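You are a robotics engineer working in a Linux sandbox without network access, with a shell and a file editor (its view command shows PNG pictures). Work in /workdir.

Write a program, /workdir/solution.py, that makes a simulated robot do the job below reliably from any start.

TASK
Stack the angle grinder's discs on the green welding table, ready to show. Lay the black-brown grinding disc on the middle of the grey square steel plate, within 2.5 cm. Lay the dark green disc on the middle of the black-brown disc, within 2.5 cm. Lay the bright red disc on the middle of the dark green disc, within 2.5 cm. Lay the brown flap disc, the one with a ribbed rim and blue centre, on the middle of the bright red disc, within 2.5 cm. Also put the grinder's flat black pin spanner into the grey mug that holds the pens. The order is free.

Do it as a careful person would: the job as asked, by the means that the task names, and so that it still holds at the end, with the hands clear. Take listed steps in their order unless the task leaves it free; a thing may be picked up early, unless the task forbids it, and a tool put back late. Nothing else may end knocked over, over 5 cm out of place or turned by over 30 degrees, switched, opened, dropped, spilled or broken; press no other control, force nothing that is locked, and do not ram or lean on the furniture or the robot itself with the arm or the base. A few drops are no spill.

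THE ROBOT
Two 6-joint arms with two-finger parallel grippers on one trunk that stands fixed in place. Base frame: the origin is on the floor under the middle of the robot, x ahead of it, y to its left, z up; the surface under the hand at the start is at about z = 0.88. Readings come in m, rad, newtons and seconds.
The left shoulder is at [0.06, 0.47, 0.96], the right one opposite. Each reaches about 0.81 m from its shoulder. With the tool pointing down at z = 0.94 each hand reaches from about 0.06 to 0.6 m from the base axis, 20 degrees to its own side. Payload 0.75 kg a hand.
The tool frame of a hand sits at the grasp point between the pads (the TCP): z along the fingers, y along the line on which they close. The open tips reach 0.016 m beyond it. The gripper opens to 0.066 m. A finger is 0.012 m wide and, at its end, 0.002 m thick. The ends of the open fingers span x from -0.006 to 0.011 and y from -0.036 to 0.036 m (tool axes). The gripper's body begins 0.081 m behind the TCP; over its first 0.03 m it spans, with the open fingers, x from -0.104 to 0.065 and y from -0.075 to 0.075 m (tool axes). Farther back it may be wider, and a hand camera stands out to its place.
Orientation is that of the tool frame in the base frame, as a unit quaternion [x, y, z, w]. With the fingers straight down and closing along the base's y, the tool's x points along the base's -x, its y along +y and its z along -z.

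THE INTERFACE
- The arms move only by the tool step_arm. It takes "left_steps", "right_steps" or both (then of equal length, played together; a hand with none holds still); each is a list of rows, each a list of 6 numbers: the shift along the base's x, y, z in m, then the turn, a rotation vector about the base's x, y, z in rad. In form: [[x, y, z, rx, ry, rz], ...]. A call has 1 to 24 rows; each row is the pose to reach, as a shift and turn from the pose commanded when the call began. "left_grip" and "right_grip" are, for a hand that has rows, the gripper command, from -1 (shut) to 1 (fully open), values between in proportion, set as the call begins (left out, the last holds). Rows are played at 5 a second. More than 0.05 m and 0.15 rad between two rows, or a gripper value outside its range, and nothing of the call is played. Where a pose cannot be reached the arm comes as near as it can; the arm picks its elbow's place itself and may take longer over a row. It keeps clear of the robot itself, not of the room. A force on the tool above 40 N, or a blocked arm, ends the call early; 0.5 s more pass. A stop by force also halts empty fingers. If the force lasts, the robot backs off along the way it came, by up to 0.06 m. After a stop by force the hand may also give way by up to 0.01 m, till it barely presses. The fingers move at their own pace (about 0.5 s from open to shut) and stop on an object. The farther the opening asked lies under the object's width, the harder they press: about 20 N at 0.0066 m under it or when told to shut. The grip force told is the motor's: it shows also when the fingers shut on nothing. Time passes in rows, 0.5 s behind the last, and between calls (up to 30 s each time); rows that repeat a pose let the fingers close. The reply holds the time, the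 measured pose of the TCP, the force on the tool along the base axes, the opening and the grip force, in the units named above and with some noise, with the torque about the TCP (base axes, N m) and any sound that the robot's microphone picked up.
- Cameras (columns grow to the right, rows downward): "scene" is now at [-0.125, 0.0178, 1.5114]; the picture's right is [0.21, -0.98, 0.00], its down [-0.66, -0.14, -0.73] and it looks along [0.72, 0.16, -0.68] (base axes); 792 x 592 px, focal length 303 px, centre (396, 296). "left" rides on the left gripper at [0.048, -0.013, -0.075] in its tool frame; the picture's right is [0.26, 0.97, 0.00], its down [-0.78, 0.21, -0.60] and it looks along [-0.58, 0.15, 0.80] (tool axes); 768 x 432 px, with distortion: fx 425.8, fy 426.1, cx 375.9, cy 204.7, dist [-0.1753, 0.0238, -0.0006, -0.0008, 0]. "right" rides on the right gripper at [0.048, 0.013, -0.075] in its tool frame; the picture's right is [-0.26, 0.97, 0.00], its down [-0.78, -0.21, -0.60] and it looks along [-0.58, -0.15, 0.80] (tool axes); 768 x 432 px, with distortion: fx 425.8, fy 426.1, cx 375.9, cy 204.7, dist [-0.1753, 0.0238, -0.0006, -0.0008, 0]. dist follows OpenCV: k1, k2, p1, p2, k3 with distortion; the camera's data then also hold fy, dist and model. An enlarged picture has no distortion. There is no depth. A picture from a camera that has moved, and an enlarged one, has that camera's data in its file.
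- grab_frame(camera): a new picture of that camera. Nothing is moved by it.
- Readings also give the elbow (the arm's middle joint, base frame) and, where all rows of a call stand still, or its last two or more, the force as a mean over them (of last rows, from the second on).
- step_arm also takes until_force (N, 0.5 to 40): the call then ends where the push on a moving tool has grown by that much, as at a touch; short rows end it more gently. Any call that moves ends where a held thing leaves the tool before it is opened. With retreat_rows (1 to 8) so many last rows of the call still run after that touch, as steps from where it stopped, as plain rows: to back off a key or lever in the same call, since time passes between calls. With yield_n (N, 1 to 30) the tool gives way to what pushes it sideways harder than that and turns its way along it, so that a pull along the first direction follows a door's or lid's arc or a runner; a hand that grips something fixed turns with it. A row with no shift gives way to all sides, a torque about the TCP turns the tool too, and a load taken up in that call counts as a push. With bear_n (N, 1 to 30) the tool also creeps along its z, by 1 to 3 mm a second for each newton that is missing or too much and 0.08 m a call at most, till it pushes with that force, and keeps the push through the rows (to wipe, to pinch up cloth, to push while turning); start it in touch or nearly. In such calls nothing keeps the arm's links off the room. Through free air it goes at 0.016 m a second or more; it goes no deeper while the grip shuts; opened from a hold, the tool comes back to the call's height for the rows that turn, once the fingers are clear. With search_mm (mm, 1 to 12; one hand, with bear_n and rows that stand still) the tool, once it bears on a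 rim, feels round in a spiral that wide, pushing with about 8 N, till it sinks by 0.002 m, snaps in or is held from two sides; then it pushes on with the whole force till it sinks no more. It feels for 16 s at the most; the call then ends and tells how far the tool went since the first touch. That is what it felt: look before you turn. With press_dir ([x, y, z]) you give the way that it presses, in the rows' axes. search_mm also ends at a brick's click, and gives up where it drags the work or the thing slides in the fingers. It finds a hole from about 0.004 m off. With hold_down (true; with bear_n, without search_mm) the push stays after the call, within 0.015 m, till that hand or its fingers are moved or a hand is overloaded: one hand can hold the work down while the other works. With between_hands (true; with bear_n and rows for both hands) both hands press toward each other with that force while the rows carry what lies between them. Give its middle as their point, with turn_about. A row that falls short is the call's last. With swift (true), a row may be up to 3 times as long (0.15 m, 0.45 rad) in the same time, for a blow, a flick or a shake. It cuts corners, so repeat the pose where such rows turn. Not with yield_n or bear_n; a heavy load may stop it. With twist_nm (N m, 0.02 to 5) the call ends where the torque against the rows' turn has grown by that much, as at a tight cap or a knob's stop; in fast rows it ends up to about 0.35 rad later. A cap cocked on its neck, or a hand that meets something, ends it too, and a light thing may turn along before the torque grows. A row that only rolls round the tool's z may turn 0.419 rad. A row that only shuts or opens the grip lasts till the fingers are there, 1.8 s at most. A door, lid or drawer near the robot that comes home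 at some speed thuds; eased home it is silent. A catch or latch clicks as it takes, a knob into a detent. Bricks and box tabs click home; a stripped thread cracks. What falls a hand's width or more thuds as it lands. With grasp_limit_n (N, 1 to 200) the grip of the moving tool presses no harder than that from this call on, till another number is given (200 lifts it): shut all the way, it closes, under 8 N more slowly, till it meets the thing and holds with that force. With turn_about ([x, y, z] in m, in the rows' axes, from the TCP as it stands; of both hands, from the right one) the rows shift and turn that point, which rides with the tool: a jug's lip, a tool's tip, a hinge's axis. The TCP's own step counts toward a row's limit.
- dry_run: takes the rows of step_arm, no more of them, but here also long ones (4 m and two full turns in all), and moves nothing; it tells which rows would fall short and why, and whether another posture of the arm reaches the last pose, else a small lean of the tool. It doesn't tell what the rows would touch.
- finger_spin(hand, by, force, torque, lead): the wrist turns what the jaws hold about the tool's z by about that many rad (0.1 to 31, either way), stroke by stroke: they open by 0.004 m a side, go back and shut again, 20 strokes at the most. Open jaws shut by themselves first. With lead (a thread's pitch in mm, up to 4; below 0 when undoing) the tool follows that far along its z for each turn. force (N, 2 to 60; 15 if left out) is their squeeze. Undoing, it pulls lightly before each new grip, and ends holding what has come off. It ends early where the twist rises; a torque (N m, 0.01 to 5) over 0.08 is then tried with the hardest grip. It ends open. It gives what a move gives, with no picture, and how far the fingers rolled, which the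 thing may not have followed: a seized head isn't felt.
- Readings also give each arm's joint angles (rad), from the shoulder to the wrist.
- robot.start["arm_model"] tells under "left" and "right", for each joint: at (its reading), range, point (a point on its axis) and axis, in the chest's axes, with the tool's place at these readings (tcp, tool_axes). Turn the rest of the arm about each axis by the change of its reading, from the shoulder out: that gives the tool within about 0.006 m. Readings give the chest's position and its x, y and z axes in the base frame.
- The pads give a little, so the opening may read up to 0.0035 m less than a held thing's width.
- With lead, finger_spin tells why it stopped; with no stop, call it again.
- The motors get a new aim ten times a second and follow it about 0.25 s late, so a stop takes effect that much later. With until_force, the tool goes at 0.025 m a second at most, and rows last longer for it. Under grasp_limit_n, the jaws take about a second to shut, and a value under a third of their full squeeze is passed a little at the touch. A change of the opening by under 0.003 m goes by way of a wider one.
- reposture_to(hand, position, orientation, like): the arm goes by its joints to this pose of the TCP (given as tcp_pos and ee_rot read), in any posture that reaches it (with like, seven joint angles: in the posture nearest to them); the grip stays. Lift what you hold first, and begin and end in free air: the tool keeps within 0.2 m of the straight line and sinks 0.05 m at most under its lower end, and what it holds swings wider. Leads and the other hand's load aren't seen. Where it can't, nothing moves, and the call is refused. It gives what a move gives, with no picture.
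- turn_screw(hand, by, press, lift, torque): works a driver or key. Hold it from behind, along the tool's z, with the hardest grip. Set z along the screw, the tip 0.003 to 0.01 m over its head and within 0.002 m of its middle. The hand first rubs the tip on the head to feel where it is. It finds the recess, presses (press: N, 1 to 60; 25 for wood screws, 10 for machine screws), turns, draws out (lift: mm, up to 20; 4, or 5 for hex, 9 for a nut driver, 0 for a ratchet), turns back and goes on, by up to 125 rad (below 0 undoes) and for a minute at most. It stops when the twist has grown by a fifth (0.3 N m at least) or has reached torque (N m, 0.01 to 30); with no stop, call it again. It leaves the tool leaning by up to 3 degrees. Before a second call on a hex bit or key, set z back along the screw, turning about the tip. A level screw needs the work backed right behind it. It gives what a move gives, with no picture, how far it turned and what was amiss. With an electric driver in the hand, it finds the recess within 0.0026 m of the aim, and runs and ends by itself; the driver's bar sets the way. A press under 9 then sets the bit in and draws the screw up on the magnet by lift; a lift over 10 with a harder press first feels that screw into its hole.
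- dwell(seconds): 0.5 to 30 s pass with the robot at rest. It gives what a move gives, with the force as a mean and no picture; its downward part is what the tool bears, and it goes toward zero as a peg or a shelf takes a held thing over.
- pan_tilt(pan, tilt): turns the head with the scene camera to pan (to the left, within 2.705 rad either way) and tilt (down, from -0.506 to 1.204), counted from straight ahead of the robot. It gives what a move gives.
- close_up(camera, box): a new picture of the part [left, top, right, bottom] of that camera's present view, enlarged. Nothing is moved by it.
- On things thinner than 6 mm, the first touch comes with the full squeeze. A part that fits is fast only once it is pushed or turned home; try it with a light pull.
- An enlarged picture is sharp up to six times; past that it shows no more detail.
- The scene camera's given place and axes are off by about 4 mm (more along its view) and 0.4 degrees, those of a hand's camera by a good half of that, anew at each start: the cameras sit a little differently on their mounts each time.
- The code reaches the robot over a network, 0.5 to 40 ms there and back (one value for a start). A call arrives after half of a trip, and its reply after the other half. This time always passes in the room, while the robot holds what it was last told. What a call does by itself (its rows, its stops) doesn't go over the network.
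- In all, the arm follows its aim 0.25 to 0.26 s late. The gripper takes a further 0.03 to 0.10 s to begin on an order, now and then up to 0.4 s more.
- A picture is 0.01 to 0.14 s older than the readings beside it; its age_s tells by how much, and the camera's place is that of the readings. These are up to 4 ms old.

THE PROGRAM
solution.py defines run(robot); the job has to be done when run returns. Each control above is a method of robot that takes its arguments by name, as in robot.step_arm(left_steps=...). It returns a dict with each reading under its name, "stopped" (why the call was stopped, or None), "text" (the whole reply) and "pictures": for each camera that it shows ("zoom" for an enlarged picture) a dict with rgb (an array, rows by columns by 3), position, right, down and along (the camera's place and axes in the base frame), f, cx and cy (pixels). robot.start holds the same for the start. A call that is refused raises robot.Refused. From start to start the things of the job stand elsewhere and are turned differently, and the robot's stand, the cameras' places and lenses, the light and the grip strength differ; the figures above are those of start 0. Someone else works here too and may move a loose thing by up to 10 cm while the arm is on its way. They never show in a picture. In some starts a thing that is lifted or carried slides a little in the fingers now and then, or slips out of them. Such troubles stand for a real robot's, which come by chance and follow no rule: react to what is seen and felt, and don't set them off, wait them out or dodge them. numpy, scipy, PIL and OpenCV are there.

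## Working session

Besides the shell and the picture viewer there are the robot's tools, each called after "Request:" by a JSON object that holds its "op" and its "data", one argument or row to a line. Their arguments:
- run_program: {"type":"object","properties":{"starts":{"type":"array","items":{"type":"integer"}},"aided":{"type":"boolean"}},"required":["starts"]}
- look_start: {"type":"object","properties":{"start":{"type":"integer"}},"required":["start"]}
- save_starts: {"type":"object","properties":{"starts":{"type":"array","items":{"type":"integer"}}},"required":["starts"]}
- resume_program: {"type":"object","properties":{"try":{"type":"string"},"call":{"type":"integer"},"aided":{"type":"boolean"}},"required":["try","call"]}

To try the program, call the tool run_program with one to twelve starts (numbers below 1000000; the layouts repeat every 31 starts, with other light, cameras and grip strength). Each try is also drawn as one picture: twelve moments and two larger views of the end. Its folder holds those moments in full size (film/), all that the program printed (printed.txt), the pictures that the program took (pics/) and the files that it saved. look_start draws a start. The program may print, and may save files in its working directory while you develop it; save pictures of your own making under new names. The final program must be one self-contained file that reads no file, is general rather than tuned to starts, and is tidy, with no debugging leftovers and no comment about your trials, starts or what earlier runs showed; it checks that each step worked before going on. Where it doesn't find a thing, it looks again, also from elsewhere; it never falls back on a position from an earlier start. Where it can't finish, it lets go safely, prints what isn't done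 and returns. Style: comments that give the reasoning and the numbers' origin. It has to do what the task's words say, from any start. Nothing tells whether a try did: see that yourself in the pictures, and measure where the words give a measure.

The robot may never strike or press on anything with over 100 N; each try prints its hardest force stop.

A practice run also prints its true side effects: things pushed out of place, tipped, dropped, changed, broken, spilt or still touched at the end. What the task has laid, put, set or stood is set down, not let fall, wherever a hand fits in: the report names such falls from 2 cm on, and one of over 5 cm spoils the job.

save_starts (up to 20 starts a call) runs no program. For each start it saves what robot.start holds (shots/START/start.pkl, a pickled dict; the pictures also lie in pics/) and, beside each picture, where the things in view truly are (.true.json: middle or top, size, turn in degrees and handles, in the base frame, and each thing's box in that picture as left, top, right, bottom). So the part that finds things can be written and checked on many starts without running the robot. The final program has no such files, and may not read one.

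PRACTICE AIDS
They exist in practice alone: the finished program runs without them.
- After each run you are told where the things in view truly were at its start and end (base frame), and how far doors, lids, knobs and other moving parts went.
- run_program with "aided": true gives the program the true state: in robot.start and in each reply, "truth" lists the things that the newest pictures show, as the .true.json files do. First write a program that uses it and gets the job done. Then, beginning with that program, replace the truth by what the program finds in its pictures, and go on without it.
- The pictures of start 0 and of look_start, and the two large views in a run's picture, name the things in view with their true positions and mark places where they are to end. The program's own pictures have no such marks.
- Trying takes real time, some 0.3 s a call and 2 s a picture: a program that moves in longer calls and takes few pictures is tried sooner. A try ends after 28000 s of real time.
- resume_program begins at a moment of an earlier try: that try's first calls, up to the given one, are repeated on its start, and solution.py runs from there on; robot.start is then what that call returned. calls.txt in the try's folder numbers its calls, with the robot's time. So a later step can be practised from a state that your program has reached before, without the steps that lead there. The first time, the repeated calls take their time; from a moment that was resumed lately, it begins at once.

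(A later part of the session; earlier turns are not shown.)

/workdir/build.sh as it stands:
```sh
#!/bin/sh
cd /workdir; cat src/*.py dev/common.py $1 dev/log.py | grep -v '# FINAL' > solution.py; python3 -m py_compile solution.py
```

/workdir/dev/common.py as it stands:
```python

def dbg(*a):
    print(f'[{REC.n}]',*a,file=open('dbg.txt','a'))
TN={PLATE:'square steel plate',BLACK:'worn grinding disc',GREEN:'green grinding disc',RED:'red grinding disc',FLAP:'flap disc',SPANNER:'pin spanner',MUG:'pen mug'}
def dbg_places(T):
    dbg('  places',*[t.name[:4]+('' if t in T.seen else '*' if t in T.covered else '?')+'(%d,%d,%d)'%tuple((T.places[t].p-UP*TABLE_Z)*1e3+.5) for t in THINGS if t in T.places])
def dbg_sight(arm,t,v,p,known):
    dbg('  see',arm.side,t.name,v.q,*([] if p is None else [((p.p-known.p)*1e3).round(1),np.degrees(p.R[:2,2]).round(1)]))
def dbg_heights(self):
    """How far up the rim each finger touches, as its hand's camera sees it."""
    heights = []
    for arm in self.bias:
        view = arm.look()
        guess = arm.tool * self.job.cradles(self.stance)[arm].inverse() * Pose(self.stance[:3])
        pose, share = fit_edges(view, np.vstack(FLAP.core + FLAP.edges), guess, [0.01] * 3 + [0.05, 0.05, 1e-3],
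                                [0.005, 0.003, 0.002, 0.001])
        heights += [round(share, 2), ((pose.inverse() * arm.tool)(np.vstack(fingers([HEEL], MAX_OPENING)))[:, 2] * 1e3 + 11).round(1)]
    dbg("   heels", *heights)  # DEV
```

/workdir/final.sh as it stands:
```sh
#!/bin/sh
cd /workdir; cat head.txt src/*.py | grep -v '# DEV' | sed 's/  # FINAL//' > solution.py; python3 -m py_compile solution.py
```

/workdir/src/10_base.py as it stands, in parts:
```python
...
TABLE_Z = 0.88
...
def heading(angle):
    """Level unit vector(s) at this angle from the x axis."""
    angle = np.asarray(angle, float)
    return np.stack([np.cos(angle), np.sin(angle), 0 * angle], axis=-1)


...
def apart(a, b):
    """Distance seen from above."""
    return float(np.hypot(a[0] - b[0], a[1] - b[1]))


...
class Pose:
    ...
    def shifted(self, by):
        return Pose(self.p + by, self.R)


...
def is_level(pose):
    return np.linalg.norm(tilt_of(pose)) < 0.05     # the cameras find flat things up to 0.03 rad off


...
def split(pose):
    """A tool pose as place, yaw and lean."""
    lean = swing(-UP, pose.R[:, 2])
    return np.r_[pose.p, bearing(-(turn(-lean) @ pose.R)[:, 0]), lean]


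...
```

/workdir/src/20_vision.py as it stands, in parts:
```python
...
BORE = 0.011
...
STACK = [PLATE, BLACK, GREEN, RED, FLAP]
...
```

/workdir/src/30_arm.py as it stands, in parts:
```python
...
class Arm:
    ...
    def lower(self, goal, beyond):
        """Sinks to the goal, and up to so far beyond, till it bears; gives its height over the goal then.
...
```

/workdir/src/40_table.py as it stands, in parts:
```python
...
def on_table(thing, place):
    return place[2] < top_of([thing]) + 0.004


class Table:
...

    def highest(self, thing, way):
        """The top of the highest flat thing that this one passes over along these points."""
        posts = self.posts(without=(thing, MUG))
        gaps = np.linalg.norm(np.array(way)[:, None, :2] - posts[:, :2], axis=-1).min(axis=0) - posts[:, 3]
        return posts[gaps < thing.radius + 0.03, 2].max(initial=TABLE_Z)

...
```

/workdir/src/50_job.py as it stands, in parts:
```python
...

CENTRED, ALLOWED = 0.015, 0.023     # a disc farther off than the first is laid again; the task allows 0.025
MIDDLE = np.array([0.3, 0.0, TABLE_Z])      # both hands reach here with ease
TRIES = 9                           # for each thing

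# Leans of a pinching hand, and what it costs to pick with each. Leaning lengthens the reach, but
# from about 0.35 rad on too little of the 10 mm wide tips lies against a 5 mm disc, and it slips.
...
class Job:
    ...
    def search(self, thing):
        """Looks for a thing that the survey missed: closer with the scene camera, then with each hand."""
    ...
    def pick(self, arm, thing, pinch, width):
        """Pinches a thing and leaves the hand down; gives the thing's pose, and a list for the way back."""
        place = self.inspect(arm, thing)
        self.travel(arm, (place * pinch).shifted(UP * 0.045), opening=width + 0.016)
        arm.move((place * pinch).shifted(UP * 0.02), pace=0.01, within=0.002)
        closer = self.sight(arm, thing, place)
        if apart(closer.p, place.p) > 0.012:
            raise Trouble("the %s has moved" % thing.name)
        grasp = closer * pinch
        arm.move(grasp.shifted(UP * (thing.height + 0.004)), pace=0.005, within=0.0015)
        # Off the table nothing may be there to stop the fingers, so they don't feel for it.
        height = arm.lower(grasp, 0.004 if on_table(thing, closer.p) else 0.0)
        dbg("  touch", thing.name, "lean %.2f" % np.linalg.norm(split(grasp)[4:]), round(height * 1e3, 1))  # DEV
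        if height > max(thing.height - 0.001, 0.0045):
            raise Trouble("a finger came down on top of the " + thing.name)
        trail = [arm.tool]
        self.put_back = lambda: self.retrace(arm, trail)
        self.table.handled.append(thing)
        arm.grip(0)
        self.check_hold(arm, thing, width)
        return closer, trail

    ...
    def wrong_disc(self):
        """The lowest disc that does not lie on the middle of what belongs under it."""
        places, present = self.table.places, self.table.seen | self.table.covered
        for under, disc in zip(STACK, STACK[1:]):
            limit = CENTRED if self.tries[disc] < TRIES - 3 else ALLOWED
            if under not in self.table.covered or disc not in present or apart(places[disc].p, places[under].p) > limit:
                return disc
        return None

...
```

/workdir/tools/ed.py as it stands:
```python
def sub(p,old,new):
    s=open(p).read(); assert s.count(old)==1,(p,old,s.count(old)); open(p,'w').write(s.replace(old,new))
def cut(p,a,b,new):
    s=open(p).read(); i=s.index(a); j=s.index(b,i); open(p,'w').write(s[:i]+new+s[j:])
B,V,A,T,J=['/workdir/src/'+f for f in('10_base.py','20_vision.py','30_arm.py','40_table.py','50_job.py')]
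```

```bash
cd /workdir; sed -n '/STEP black-brown disc 1/,/STEP dark green disc 1/p' runs/048_start29/dbg.txt | cut -c1-170; grep -m1 places runs/048_start29/dbg.txt; echo; sed -n '/TROUBLE/,/STEP dark green disc 1/p' runs/048_start23/dbg.txt | grep -v lower | cut -c1-170
```

```text
[22] STEP black-brown disc 1
[22]  carry black-brown disc left cost 4.9 [ 0.4603 -0.0285  0.891 ] leans 0.28 0.48 reach 0.550
[24]    mount left [-4.2 -2.5  2.6] 72
[24]   see left black-brown disc (0.79, 1.0) [ 0.5  0.  -0.1] [0.8 0.2]
[27]   see left black-brown disc (0.47, 0.98) [0.2 0.  0.8] [0.5 0.4]
[29]    lower 1.0 1.0 [ 1.8 -1.5  7.9]
[30]    lower -1.0 -0.3 [ 0.3 -0.6 13.6]
[31]    lower -3.0 -0.4 [ 0.1  1.8 21.9]
[32]   touch black-brown disc lean 0.28 -0.4
[33]   hold black-brown disc 0.0483 [-8.3  3.9  1.9]
[34]   hold black-brown disc 0.0483 [  0.   -1.6 -13.1]
[37]   hold black-brown disc 0.0483 [ 10.3 -11.   -5.5]
[38]    lower 1.0 9.6 [ 3.5 -4.1  6.6]
[39]    lower -1.0 5.3 [-17.2  20.2  -1.1]
[40]    lower -3.0 5.7 [ 3.9 -5.3  6.9]
[41]    lower -5.0 5.0 [-0.5  1.3  5.2]
[48] survey 0.27 {'black': 0.64, 'dark ': 0.77, 'red d': 0.79, 'pin s': 0.97, 'pen m': 0.47, 'flap ': 0.96}
[49]    under steel plate (66.4,) None
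[49]   places stee*(460,-27,6) blac(445,-27,11) dark(323,-15,5) red (379,-419,6) flap(378,152,11) pin (423,-125,3) pen (605,-219,97)
[49] STEP black-brown disc 2
[49]  carry black-brown disc right cost 3.3 [ 0.4603 -0.0285  0.891 ] leans 0.28 0.38 reach 0.529
[51]    mount right [-2.  -2.2  3.3] 68
[51]   see right black-brown disc (0.81, 0.78) [-0.6  1.   0.9] [-0.6  0.5]
[54]   see right black-brown disc (0.49, 0.76) [ 0.7 -0.4 -0.4] [0.2 0.3]
[58]    lower 1.0 1.6 [-4.3 -4.1  1.9]
[59]    lower -1.0 1.5 [-13.9 -14.4  -0.6]
[60]    lower -3.0 -0.2 [2.8 4.1 6.7]
[61]   touch black-brown disc lean 0.28 -0.2
[62]   hold black-brown disc 0.0 [-0.1 -1.6  3.3]
[62] TROUBLE the black-brown disc is not between the fingers
[68] survey 0.27 {'black': 0.66, 'dark ': 0.77, 'red d': 0.79, 'pin s': 0.93, 'pen m': 0.46, 'flap ': 0.99}
[69]    under steel plate (53.9,) None
[69]   places stee*(460,-27,6) blac(447,-27,11) dark(323,-15,5) red (379,-419,6) flap(378,152,11) pin (423,-125,3) pen (605,-219,97)
[69] STEP dark green disc 1
[6]   places stee(460,-27,6) blac(338,359,5) dark(323,-15,5) red (379,-419,6) flap(378,152,11) pin (423,-125,3) pen (605,-219,97)

[35] TROUBLE a move ended early: stopped in row 8 (left hand): the held thing left the tool; the commanded pose is now the measured one
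[41] survey 0.278 {'steel': 1.0, 'dark ': 0.82, 'red d': 0.78, 'pin s': 0.95, 'pen m': 0.47, 'black': 0.73, 'flap ': 0.84}
[42]    resting black-brown disc (array([0.3663, 0.2896, 0.8918]), array([-5.8033, -2.263 ,  0.    ]))
[42]   places stee(498,-20,6) blac(367,290,11) dark(342,-48,5) red (335,-323,6) flap(395,195,11) pin (434,-134,3) pen (617,-230,97)
[42] STEP black-brown disc 2
[42]  carry black-brown disc left cost 6.6 [ 0.4977 -0.0212  0.891 ] leans 0.28 0.48 reach 0.569
[44]    mount left [-1.6 -2.5  2.4] 72
[44]   see left black-brown disc (0.81, 0.95) [0.2 1.  0.4] [-1.9  6.2]
[47]   see left black-brown disc (0.53, 0.92) [ 0.6 -0.9  0.3] [-1.9  6. ]
[51]   touch black-brown disc lean 0.37 -1.0
[52]   hold black-brown disc 0.049 [3.6 0.1 6.9]
[53]   hold black-brown disc 0.049 [ -0.1  -0.2 -12. ]
[56]   hold black-brown disc 0.049 [ 21.8 -24.1   0.7]
[69] survey 0.278 {'black': 0.62, 'dark ': 0.82, 'red d': 0.78, 'pin s': 0.95, 'pen m': 0.47, 'flap ': 0.98}
[70]    under steel plate (29.6,) None
[70]   places stee*(498,-20,6) blac(494,-20,11) dark(342,-48,5) red (335,-323,6) flap(395,195,11) pin (434,-134,3) pen (617,-230,97)
[70] STEP dark green disc 1
```

```bash
cd /workdir; cat > /tmp/e.py <<'EOF'
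import sys; sys.path.insert(0,'tools')
from ed import *
sub(J,'''        # Off the table nothing may be there to stop the fingers, so they don't feel for it.
        height = arm.lower(grasp, 0.004 if on_table(thing, closer.p) else 0.0)
''','''        height = arm.lower(grasp, 0.004 if self.table.has_floor(thing, closer) else 0.0)
''')
sub(T,'''    def highest(self, thing, way):
''','''    def has_floor(self, thing, place):
        """Whether fingers can feel for what a thing lies on: not if it leans, or lies bore over bore."""
        others = [self.places[disc].p for disc in STACK[1:] if disc is not thing and disc in self.places]
        return on_table(thing, place.p) or (is_level(place) and all(apart(place.p, p) > BORE for p in others))

    def highest(self, thing, way):
''')
EOF
python3 /tmp/e.py
cat > dev/exp_off.py <<'EOF'
RNG=None; DONE=set()
_bring=Job.bring
def bring(self,disc,goal):
    global RNG
    if RNG is None: RNG=np.random.default_rng(int(abs(REC.start['left_tcp_pos'][0])*1e4+abs(REC.start['pictures']['scene']['f'])*1e3))
    if disc not in DONE:
        DONE.add(disc); off=heading(RNG.uniform(1.3,5.0))*RNG.uniform(.018,.036); dbg('FAKE offset',disc.name,(off*1e3).round()); goal=goal.shifted(off)
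    _bring(self,disc,goal)
Job.bring=bring
EOF
./build.sh dev/exp_off.py
python3 - <<'EOF'
import glob,re,numpy as np
n=0
for f in sorted(glob.glob('/workdir/runs/0[234]*/dbg.txt')):
    txt=open(f).read()
    if 'FAKE' in txt: continue
    last={};handled=set();n+=1
    for l in txt.split('\n'):
        m=re.search(r'STEP (....)',l)
        if m: handled.add(m.group(1))
        if ' places ' in l:
            for nm,fl,x,y in re.findall(r'(\w\w\w.)([*?]?)\((-?\d+),(-?\d+)',l):
                p=np.array([int(x),int(y)])
                if nm in last and nm not in handled and np.linalg.norm(p-last[nm])>12: print(f.split('/')[-2],nm,last[nm],p,l[:6])
                last[nm]=p
print(n)
EOF
```

```text
025_start11 stee [ 430 -104] [367 637] [48]  
025_start11 stee [367 637] [ 433 -106] [73]  
025_start11 stee [ 433 -106] [367 637] [98]  
025_start11 stee [367 637] [ 436 -108] [123] 
026_start0 flap [315 101] [478   5] [77]  
026_start8 flap [290 140] [474   0] [279] 
67
```

Request:
{"op": "run_program", "data": {
  "starts": [29,54,55,88],
  "aided": true
}}

```text
start 29: the program ran to its end; ended at 480 s after 305 calls; force stops 0; side effects: none; picture: runs/049_start29/film.png
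truly, at the start (base frame, m): worn grinding disc middle [0.344, 0.357, 0.882], turned -54.0 degrees; square steel plate middle [0.468, -0.032, 0.883], turned -149.0 degrees; green grinding disc middle [0.329, -0.019, 0.882], turned -179.0 degrees; red grinding disc middle [0.385, -0.425, 0.883], turned 122.0 degrees; flap disc middle [0.385, 0.15, 0.885], turned 113.0 degrees; pin spanner middle [0.431, -0.13, 0.881], turned -90.0 degrees; pen mug middle [0.615, -0.243, 0.931], turned -90.0 degrees; blue paint pen middle [0.594, -0.205, 0.955], turned -85.0 degrees; green paint pen middle [0.607, -0.209, 0.95], turned -85.0 degrees; yellow paint pen middle [0.619, -0.242, 0.95], turned -85.0 degrees
truly, at the end (base frame, m): worn grinding disc middle [0.466, -0.034, 0.888], turned -69.0 degrees; square steel plate middle [0.468, -0.032, 0.883], turned -149.0 degrees; green grinding disc middle [0.46, -0.037, 0.893], turned 152.0 degrees; red grinding disc middle [0.46, -0.039, 0.899], turned 152.0 degrees; flap disc middle [0.461, -0.04, 0.907], turned 129.0 degrees; pin spanner middle [0.587, -0.234, 0.949], turned 110.0 degrees; pen mug middle [0.615, -0.243, 0.931], turned -90.0 degrees
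truly, parts that move: gun trigger slides from 0 (shut) to 5 (open) mm: -0 at the start, -0 to -0 on the way, -0 at the end; earth clamp lever turns from 0 (shut) to 22 (open) degrees: -0 at the start, -0 to -0 on the way, -0 at the end; wire speed dial turns from 0 (shut) to 270 (open) degrees: 135 at the start, 135 to 135 on the way, 135 at the end; volts dial turns from 0 (shut) to 270 (open) degrees: 0 at the start, 0 to 0 on the way, 0 at the end; welder power switch turns from 0 (shut) to 46 (open) degrees: -0 at the start, -0 to -0 on the way, -0 at the end
Done: the four discs are stacked on the plate and the pin spanner stands in the mug.

start 54: the program ran to its end; ended at 466 s after 298 calls; force stops 0; side effects: none; picture: runs/049_start54/film.png
truly, at the start (base frame, m): worn grinding disc middle [0.364, 0.405, 0.882], turned -103.0 degrees; square steel plate middle [0.494, -0.016, 0.883], turned 1.0 degrees; green grinding disc middle [0.338, -0.045, 0.882], turned 169.0 degrees; red grinding disc middle [0.333, -0.32, 0.883], turned 163.0 degrees; flap disc middle [0.389, 0.2, 0.885], turned -32.0 degrees; pin spanner middle [0.431, -0.13, 0.881], turned -90.0 degrees; pen mug middle [0.615, -0.243, 0.931], turned -90.0 degrees; blue paint pen middle [0.594, -0.205, 0.955], turned -85.0 degrees; green paint pen middle [0.607, -0.209, 0.95], turned -85.0 degrees; yellow paint pen middle [0.619, -0.242, 0.95], turned -85.0 degrees
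truly, at the end (base frame, m): worn grinding disc middle [0.494, -0.016, 0.888], turned -129.0 degrees; square steel plate middle [0.494, -0.016, 0.883], turned 1.0 degrees; green grinding disc middle [0.492, -0.016, 0.893], turned 127.0 degrees; red grinding disc middle [0.493, -0.017, 0.899], turned -180.0 degrees; flap disc middle [0.496, -0.017, 0.907], turned -25.0 degrees; pin spanner middle [0.588, -0.237, 0.949], turned 117.0 degrees; pen mug middle [0.615, -0.243, 0.931], turned -90.0 degrees
truly, parts that move: gun trigger slides from 0 (shut) to 5 (open) mm: -0 at the start, -0 to -0 on the way, -0 at the end; earth clamp lever turns from 0 (shut) to 22 (open) degrees: -0 at the start, -0 to -0 on the way, -0 at the end; fan speed dial turns from 0 (shut) to 270 (open) degrees: 0 at the start, 0 to 0 on the way, 0 at the end; wire speed dial turns from 0 (shut) to 270 (open) degrees: 135 at the start, 135 to 135 on the way, 135 at the end; volts dial turns from 0 (shut) to 270 (open) degrees: 0 at the start, 0 to 0 on the way, 0 at the end
Done: the four discs are stacked on the plate and the pin spanner stands in the mug.

start 55: the program ran to its end; ended at 487 s after 314 calls; force stops 0; side effects: none; picture: runs/049_start55/film.png
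truly, at the start (base frame, m): worn grinding disc middle [0.403, 0.256, 0.882], turned -31.0 degrees; square steel plate middle [0.48, -0.058, 0.883], turned -90.0 degrees; green grinding disc middle [0.37, -0.1, 0.882], turned -90.0 degrees; red grinding disc middle [0.422, -0.348, 0.883], turned -100.0 degrees; flap disc middle [0.398, 0.088, 0.885], turned 172.0 degrees; pin spanner middle [0.431, -0.18, 0.881], turned -90.0 degrees; pen mug middle [0.615, -0.293, 0.931], turned -90.0 degrees; blue paint pen middle [0.594, -0.255, 0.955], turned -85.0 degrees; green paint pen middle [0.607, -0.259, 0.95], turned -85.0 degrees; yellow paint pen middle [0.619, -0.293, 0.95], turned -85.0 degrees
truly, at the end (base frame, m): worn grinding disc middle [0.482, -0.056, 0.888], turned -47.0 degrees; square steel plate middle [0.48, -0.057, 0.883], turned -90.0 degrees; green grinding disc middle [0.481, -0.051, 0.893], turned -122.0 degrees; red grinding disc middle [0.483, -0.052, 0.899], turned -99.0 degrees; flap disc middle [0.482, -0.054, 0.907], turned -158.0 degrees; pin spanner middle [0.588, -0.287, 0.949], turned 118.0 degrees; pen mug middle [0.615, -0.293, 0.931], turned -90.0 degrees; blue paint pen middle [0.594, -0.255, 0.955], turned -85.0 degrees; yellow paint pen middle [0.619, -0.293, 0.95], turned -85.0 degrees
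truly, parts that move: gun trigger slides from 0 (shut) to 5 (open) mm: -0 at the start, -0 to -0 on the way, -0 at the end; earth clamp lever turns from 0 (shut) to 22 (open) degrees: -0 at the start, -0 to -0 on the way, -0 at the end; wire speed dial turns from 0 (shut) to 270 (open) degrees: 135 at the start, 135 to 135 on the way, 135 at the end; volts dial turns from 0 (shut) to 270 (open) degrees: 0 at the start, 0 to 0 on the way, 0 at the end
Done: the four discs are stacked on the plate and the pin spanner stands in the mug.

start 88: the program ran to its end; ended at 476 s after 306 calls; force stops 0; side effects: none; picture: runs/049_start88/film.png
truly, at the start (base frame, m): worn grinding disc middle [0.394, 0.321, 0.882], turned -115.0 degrees; square steel plate middle [0.43, -0.008, 0.883], turned -90.0 degrees; green grinding disc middle [0.32, -0.05, 0.882], turned -90.0 degrees; red grinding disc middle [0.313, -0.23, 0.883], turned 82.0 degrees; flap disc middle [0.276, 0.097, 0.885], turned 7.0 degrees; pin spanner middle [0.381, -0.13, 0.881], turned -90.0 degrees; pen mug middle [0.565, -0.243, 0.931], turned -90.0 degrees; blue paint pen middle [0.544, -0.205, 0.955], turned -85.0 degrees; green paint pen middle [0.557, -0.209, 0.95], turned -85.0 degrees; yellow paint pen middle [0.569, -0.243, 0.95], turned -85.0 degrees; welder cord middle [0.622, 0.302, 0.905]
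truly, at the end (base frame, m): worn grinding disc middle [0.432, -0.008, 0.888], turned -157.0 degrees; square steel plate middle [0.431, -0.008, 0.883], turned -90.0 degrees; green grinding disc middle [0.428, 0.006, 0.893], turned -76.0 degrees; red grinding disc middle [0.428, 0.004, 0.899], turned 95.0 degrees; flap disc middle [0.429, 0.009, 0.907], turned -1.0 degrees; pin spanner middle [0.537, -0.237, 0.949], turned 109.0 degrees; pen mug middle [0.565, -0.243, 0.931], turned -90.0 degrees; yellow paint pen middle [0.569, -0.243, 0.95], turned -85.0 degrees; blue paint pen middle [0.544, -0.205, 0.955], turned -85.0 degrees
truly, parts that move: gun trigger slides from 0 (shut) to 5 (open) mm: -0 at the start, -0 to -0 on the way, -0 at the end; earth clamp lever turns from 0 (shut) to 22 (open) degrees: -0 at the start, -0 to -0 on the way, -0 at the end; wire speed dial turns from 0 (shut) to 270 (open) degrees: 135 at the start, 135 to 135 on the way, 135 at the end; volts dial turns from 0 (shut) to 270 (open) degrees: 0 at the start, 0 to 0 on the way, 0 at the end
Done: the four discs are stacked on the plate and the pin spanner stands in the mug.
```

```bash
cd /workdir; cp final_v1.py solution.py; for s in 29 54 55 88; do echo == $s; grep -E "FAKE|TROUBLE|STEP| touch [bdr]| push" runs/049_start$s/dbg.txt | sed 's/^\[[0-9]*\] *//; s/ disc//; s/black-brown/B/; s/dark green/G/' | cut -c1-80 | tr '\n' '|'; echo; done
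```

```text
== 29
STEP B 1|FAKE offset B [-20.  24.   0.]|touch B lean 0.28 -0.4|STEP B 2|touch B lean 0.28 0.0|STEP G 1|FAKE offset G [-33.  -2.   0.]|touch G lean 0.28 -0.1|STEP G 2|touch G lean 0.28 -0.9|STEP red 1|FAKE offset red [ -4. -30.   0.]|touch red lean 0.28 -0.8|STEP red 2|touch red lean 0.28 -0.6|STEP flap 1|FAKE offset flap [-32.  -2.   0.]|TROUBLE the flap has slipped from the hands|STEP flap 2|push left cost 0.1 0.066 [ 0.454  -0.0364  0.913 ] [ 0.3623  0.0314  0.9202 -0.6|STEP pin spanner 1|
== 54
STEP B 1|FAKE offset B [-22. -18.   0.]|touch B lean 0.28 -0.2|STEP B 2|touch B lean 0.28 -0.8|STEP G 1|FAKE offset G [-23. -16.   0.]|touch G lean 0.28 -0.0|STEP G 2|touch G lean 0.28 -0.3|STEP red 1|FAKE offset red [-17. -25.   0.]|touch red lean 0.28 -0.3|STEP red 2|touch red lean 0.28 -0.9|STEP flap 1|FAKE offset flap [-11.  27.   0.]|push left cost 0.8 0.066 [0.36  0.08  0.891] [ 0.405   0.2568  0.8971 -1.8198 -0|STEP flap 2|STEP pin spanner 1|
== 55
STEP B 1|FAKE offset B [-32.  11.   0.]|touch B lean 0.28 -0.1|STEP B 2|touch B lean 0.28 -0.4|STEP G 1|FAKE offset G [-9. 30.  0.]|touch G lean 0.28 -0.5|STEP G 2|touch G lean 0.28 -0.9|STEP red 1|FAKE offset red [-9. 17.  0.]|touch red lean 0.28 -0.9|STEP red 2|touch red lean 0.28 -0.6|STEP flap 1|FAKE offset flap [-28.  13.   0.]|STEP flap 2|push right cost 1.3 0.0 [ 0.494  -0.0589  0.913 ] [ 0.4107 -0.0145  0.9202  0.81|STEP pin spanner 1|
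== 88
STEP B 1|FAKE offset B [-26. -19.   0.]|touch B lean 0.28 -0.4|STEP B 2|touch B lean 0.28 -0.2|STEP G 1|FAKE offset G [-6. 19.  0.]|touch G lean 0.28 -0.3|STEP red 1|FAKE offset red [-25. -16.   0.]|touch red lean 0.28 -0.0|STEP G 2|touch red lean 0.28 -0.2|STEP red 2|touch red lean 0.28 -0.7|STEP flap 1|FAKE offset flap [ -8. -29.   0.]|STEP flap 2|push right cost 0.2 0.066 [0.4277 0.009  0.913 ] [ 0.4118 -0.0809  0.9202  1.396|STEP pin spanner 1|
```

```bash
cd /workdir; cat > /tmp/e.py <<'EOF'
import sys; sys.path.insert(0,'tools')
from ed import *
sub(J,'''CENTRED, ALLOWED = 0.015, 0.023     # a disc farther off than the first is laid again; the task allows 0.025
''','''CENTRED = 0.015                     # a disc farther off than this is laid again
ALLOWED = 0.021                     # the task's 0.025, less what the cameras may err by
''')
sub(J,'''            limit = CENTRED if self.tries[disc] < TRIES - 3 else ALLOWED
''','''            # More is tolerated on the last tries, and where laying again would take the stack apart.
            limit = ALLOWED if self.tries[disc] >= TRIES - 3 or disc in self.table.covered else CENTRED
''')
sub(J,'''MIDDLE = np.array([0.3, 0.0, TABLE_Z])      # both hands reach here with ease
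TRIES = 9                           # for each thing
''','''TRIES = 9                           # for each thing
MIDDLE = np.array([0.3, 0.0, TABLE_Z])      # both hands reach here with ease
''')
EOF
python3 /tmp/e.py; grep " flap [0-9]" runs/049_start29/dbg.txt; grep -B19 TROUBLE runs/049_start29/dbg.txt | cut -c1-150; echo; for d in runs/048_* runs/049_*; do echo $d $(grep heels $d/dbg.txt | sed 's/.*heels//' | tr '\n' '|'); done
```

```text
[185]  flap 2.3 [ 0.3783  0.1523  0.891  -1.9199  0.54    0.6   ] 0.8 [ 0.4214 -0.0369  0.913  -1.4835  0.54    0.54  ]
[218]    sq [ 0.379  0.153  0.903 -1.798] depth 5.9 seat 5.5 [-3.  -5.8  1.9] [1.3 4.5 2.8] 0.411:15 0.552:23
[219]    sq [ 0.379  0.153  0.903 -1.798] depth -7.0 seat -7.0 [ 0.1  7.1 -3.2] [-1.5 -7.  -3.8] 0.406:15 0.541:25
[220]    sq [ 0.379  0.153  0.903 -1.99 ] depth -7.0 seat -7.3 [ 1.   7.6 -1.6] [-3.6 -6.4 -1.8] 0.437:18 0.533:24
[221]    sq [ 0.379  0.153  0.891 -1.99 ] depth -7.0 seat -7.7 [2.3 7.6 0.2] [-3.4 -6.8  0.3] 0.434:8 0.529:7
[222]    sq [ 0.379  0.153  0.891 -1.99 ] depth -1.0 seat -3.0 [ 1.4  4.5 -0.1] [-0.7 -1.2 -0. ] 0.434:7 0.537:22
[223]    sq [ 0.379  0.153  0.891 -1.99 ] depth 4.5 seat 0.4 [ 1.7  3.  -0. ] [ 2.5  3.6 -0.2] 0.435:9 0.542:24
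[224]    sq [ 0.379  0.153  0.891 -1.99 ] depth 3.4 seat 0.7 [1.  2.  0.2] [2.2 2.9 0. ] 0.435:7 0.541:22
[225]    sq [ 0.379  0.153  0.895 -1.99 ] depth 3.4 seat 0.7 [ 0.4  1.1 -2.1] [ 1.1  2.4 -2.9] 0.436:10 0.542:9
[226]    sq [ 0.379  0.153  0.899 -1.99 ] depth 3.4 seat 0.5 [-1.1 -0.6 -4. ] [-0.2  0.1 -6.3] 0.436:10 0.541:9
[227]    sq [ 0.379  0.153  0.903 -1.99 ] depth 3.4 seat 0.6 [-1.2 -0.2 -0.8] [-0.5  0.8 -0.9] 0.438:11 0.544:10
[228]    sq [ 0.379  0.153  0.903 -1.99 ] depth 6.3 seat 0.8 [ 0.1  0.7 -1.2] [0.9 2.2 1.3] 0.438:11 0.545:30
[229]    sq [ 0.379  0.153  0.914 -1.99 ] depth 6.5 seat 0.9 [ 0.7  0.9 -2.8] [ 1.6  2.5 -2.6] 0.442:12 0.549:9
[230]    sq [ 0.379  0.153  0.925 -1.99 ] depth 6.4 seat 0.9 [-0.  -0.4 -0.4] [0.8 1.2 1. ] 0.446:12 0.550:9
[232]    heels 0.63 [7.5 7.2] 0.63 [6.8 7.2]
[233]    sq [ 0.387  0.115  0.925 -1.888] depth 6.9 seat 0.8 [2.4 1.  2.5] [ 2.8  2.5 -1.3] 0.454:19 0.530:19
[234]    sq [ 0.396  0.077  0.925 -1.787] depth 6.8 seat 0.7 [ 0.1 -2.2  0.7] [ 0.4 -0.8  0.7] 0.465:21 0.510:18
[235]    sq [ 0.404  0.039  0.925 -1.686] depth 6.7 seat 0.9 [ 1.5 -1.6 -0.2] [1.6 0.1 1.9] 0.478:19 0.499:17
[236]    sq [ 0.413  0.001  0.925 -1.585] depth 6.9 seat 0.9 [-0.1 -2.6  0.5] [-0.8 -0.8  1.7] 0.494:23 0.489:17
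[237]    sq [ 0.421 -0.037  0.925 -1.484] depth 6.9 seat 6.1 [-3.5 -7.3  2.5] [-4.   4.9  2.7] 0.514:22 0.489:7
[237] TROUBLE the flap disc has slipped from the hands

runs/048_start23 0.64 [5.7 5.5] 0.65 [5.5 5.6]| 0.6 [6.5 6. ] 0.64 [5.6 5.8]| 0.57 [7.1 6.2] 0.66 [5.5 5.5]|
runs/048_start24 0.63 [6.4 6.5] 0.58 [6.6 6.1]| 0.56 [8.2 6.9] 0.61 [7.9 7.6]| 0.58 [8.1 7.4] 0.61 [8.3 7.6]|
runs/048_start26 0.64 [5.9 5.6] 0.61 [5.1 5.1]| 0.62 [5.7 5.2] 0.63 [5.2 5.8]| 0.61 [5.6 5.2] 0.63 [5.1 5.5]|
runs/048_start29 0.62 [6.4 7. ] 0.63 [7.7 7.2]| 0.62 [7.3 7.7] 0.62 [7.7 6.8]| 0.55 [8.3 8.2] 0.61 [7.5 6.4]|
runs/049_start29 0.63 [7.5 7.2] 0.63 [6.8 7.2]|
runs/049_start54 0.63 [7. 6.] 0.62 [4.9 5.6]| 0.61 [7. 6.1] 0.64 [5.3 6. ]| 0.59 [6.8 6.5] 0.67 [6.1 6.3]|
runs/049_start55 0.62 [6.5 6.6] 0.62 [4.9 4.8]| 0.55 [6.8 6.3] 0.65 [5.7 4.9]| 0.62 [6.7 6.3] 0.63 [5.5 4.8]|
runs/049_start88 0.64 [5.9 6.4] 0.65 [5.9 6.3]| 0.63 [5.8 6.2] 0.61 [5.9 6.5]| 0.63 [6. 6.1] 0.63 [6.4 6.6]|
```

```bash
cd /workdir; ./final.sh; awk 'length>120{print FNR": "length}' solution.py; python3 tools/lint.py; cp solution.py final_v2.py; diff final_v1.py final_v2.py; python3 -c "
print([s%31 for s in [40511,73302,118237,250004,333391,404840,512345,600671,731902,808013,915556,990001]])"
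```

```text
unused def run
undefined ['trouble']
919a920,924
>     def has_floor(self, thing, place):
>         """Whether fingers can feel for what a thing lies on: not if it leans, or lies bore over bore."""
>         others = [self.places[disc].p for disc in STACK[1:] if disc is not thing and disc in self.places]
>         return on_table(thing, place.p) or (is_level(place) and all(apart(place.p, p) > BORE for p in others))
> 
955,956c960,961
< CENTRED, ALLOWED = 0.015, 0.023     # a disc farther off than the first is laid again; the task allows 0.025
< MIDDLE = np.array([0.3, 0.0, TABLE_Z])      # both hands reach here with ease
---
> CENTRED = 0.015                     # a disc farther off than this is laid again
> ALLOWED = 0.021                     # the task's 0.025, less what the cameras may err by
957a963
> MIDDLE = np.array([0.3, 0.0, TABLE_Z])      # both hands reach here with ease
1158,1159c1164
<         # Off the table nothing may be there to stop the fingers, so they don't feel for it.
<         height = arm.lower(grasp, 0.004 if on_table(thing, closer.p) else 0.0)
---
>         height = arm.lower(grasp, 0.004 if self.table.has_floor(thing, closer) else 0.0)
1347c1352,1353
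<             limit = CENTRED if self.tries[disc] < TRIES - 3 else ALLOWED
---
>             # More is tolerated on the last tries, and where laying again would take the stack apart.
>             limit = ALLOWED if self.tries[disc] >= TRIES - 3 or disc in self.table.covered else CENTRED
[25, 18, 3, 20, 17, 11, 8, 15, 23, 29, 2, 16]
```

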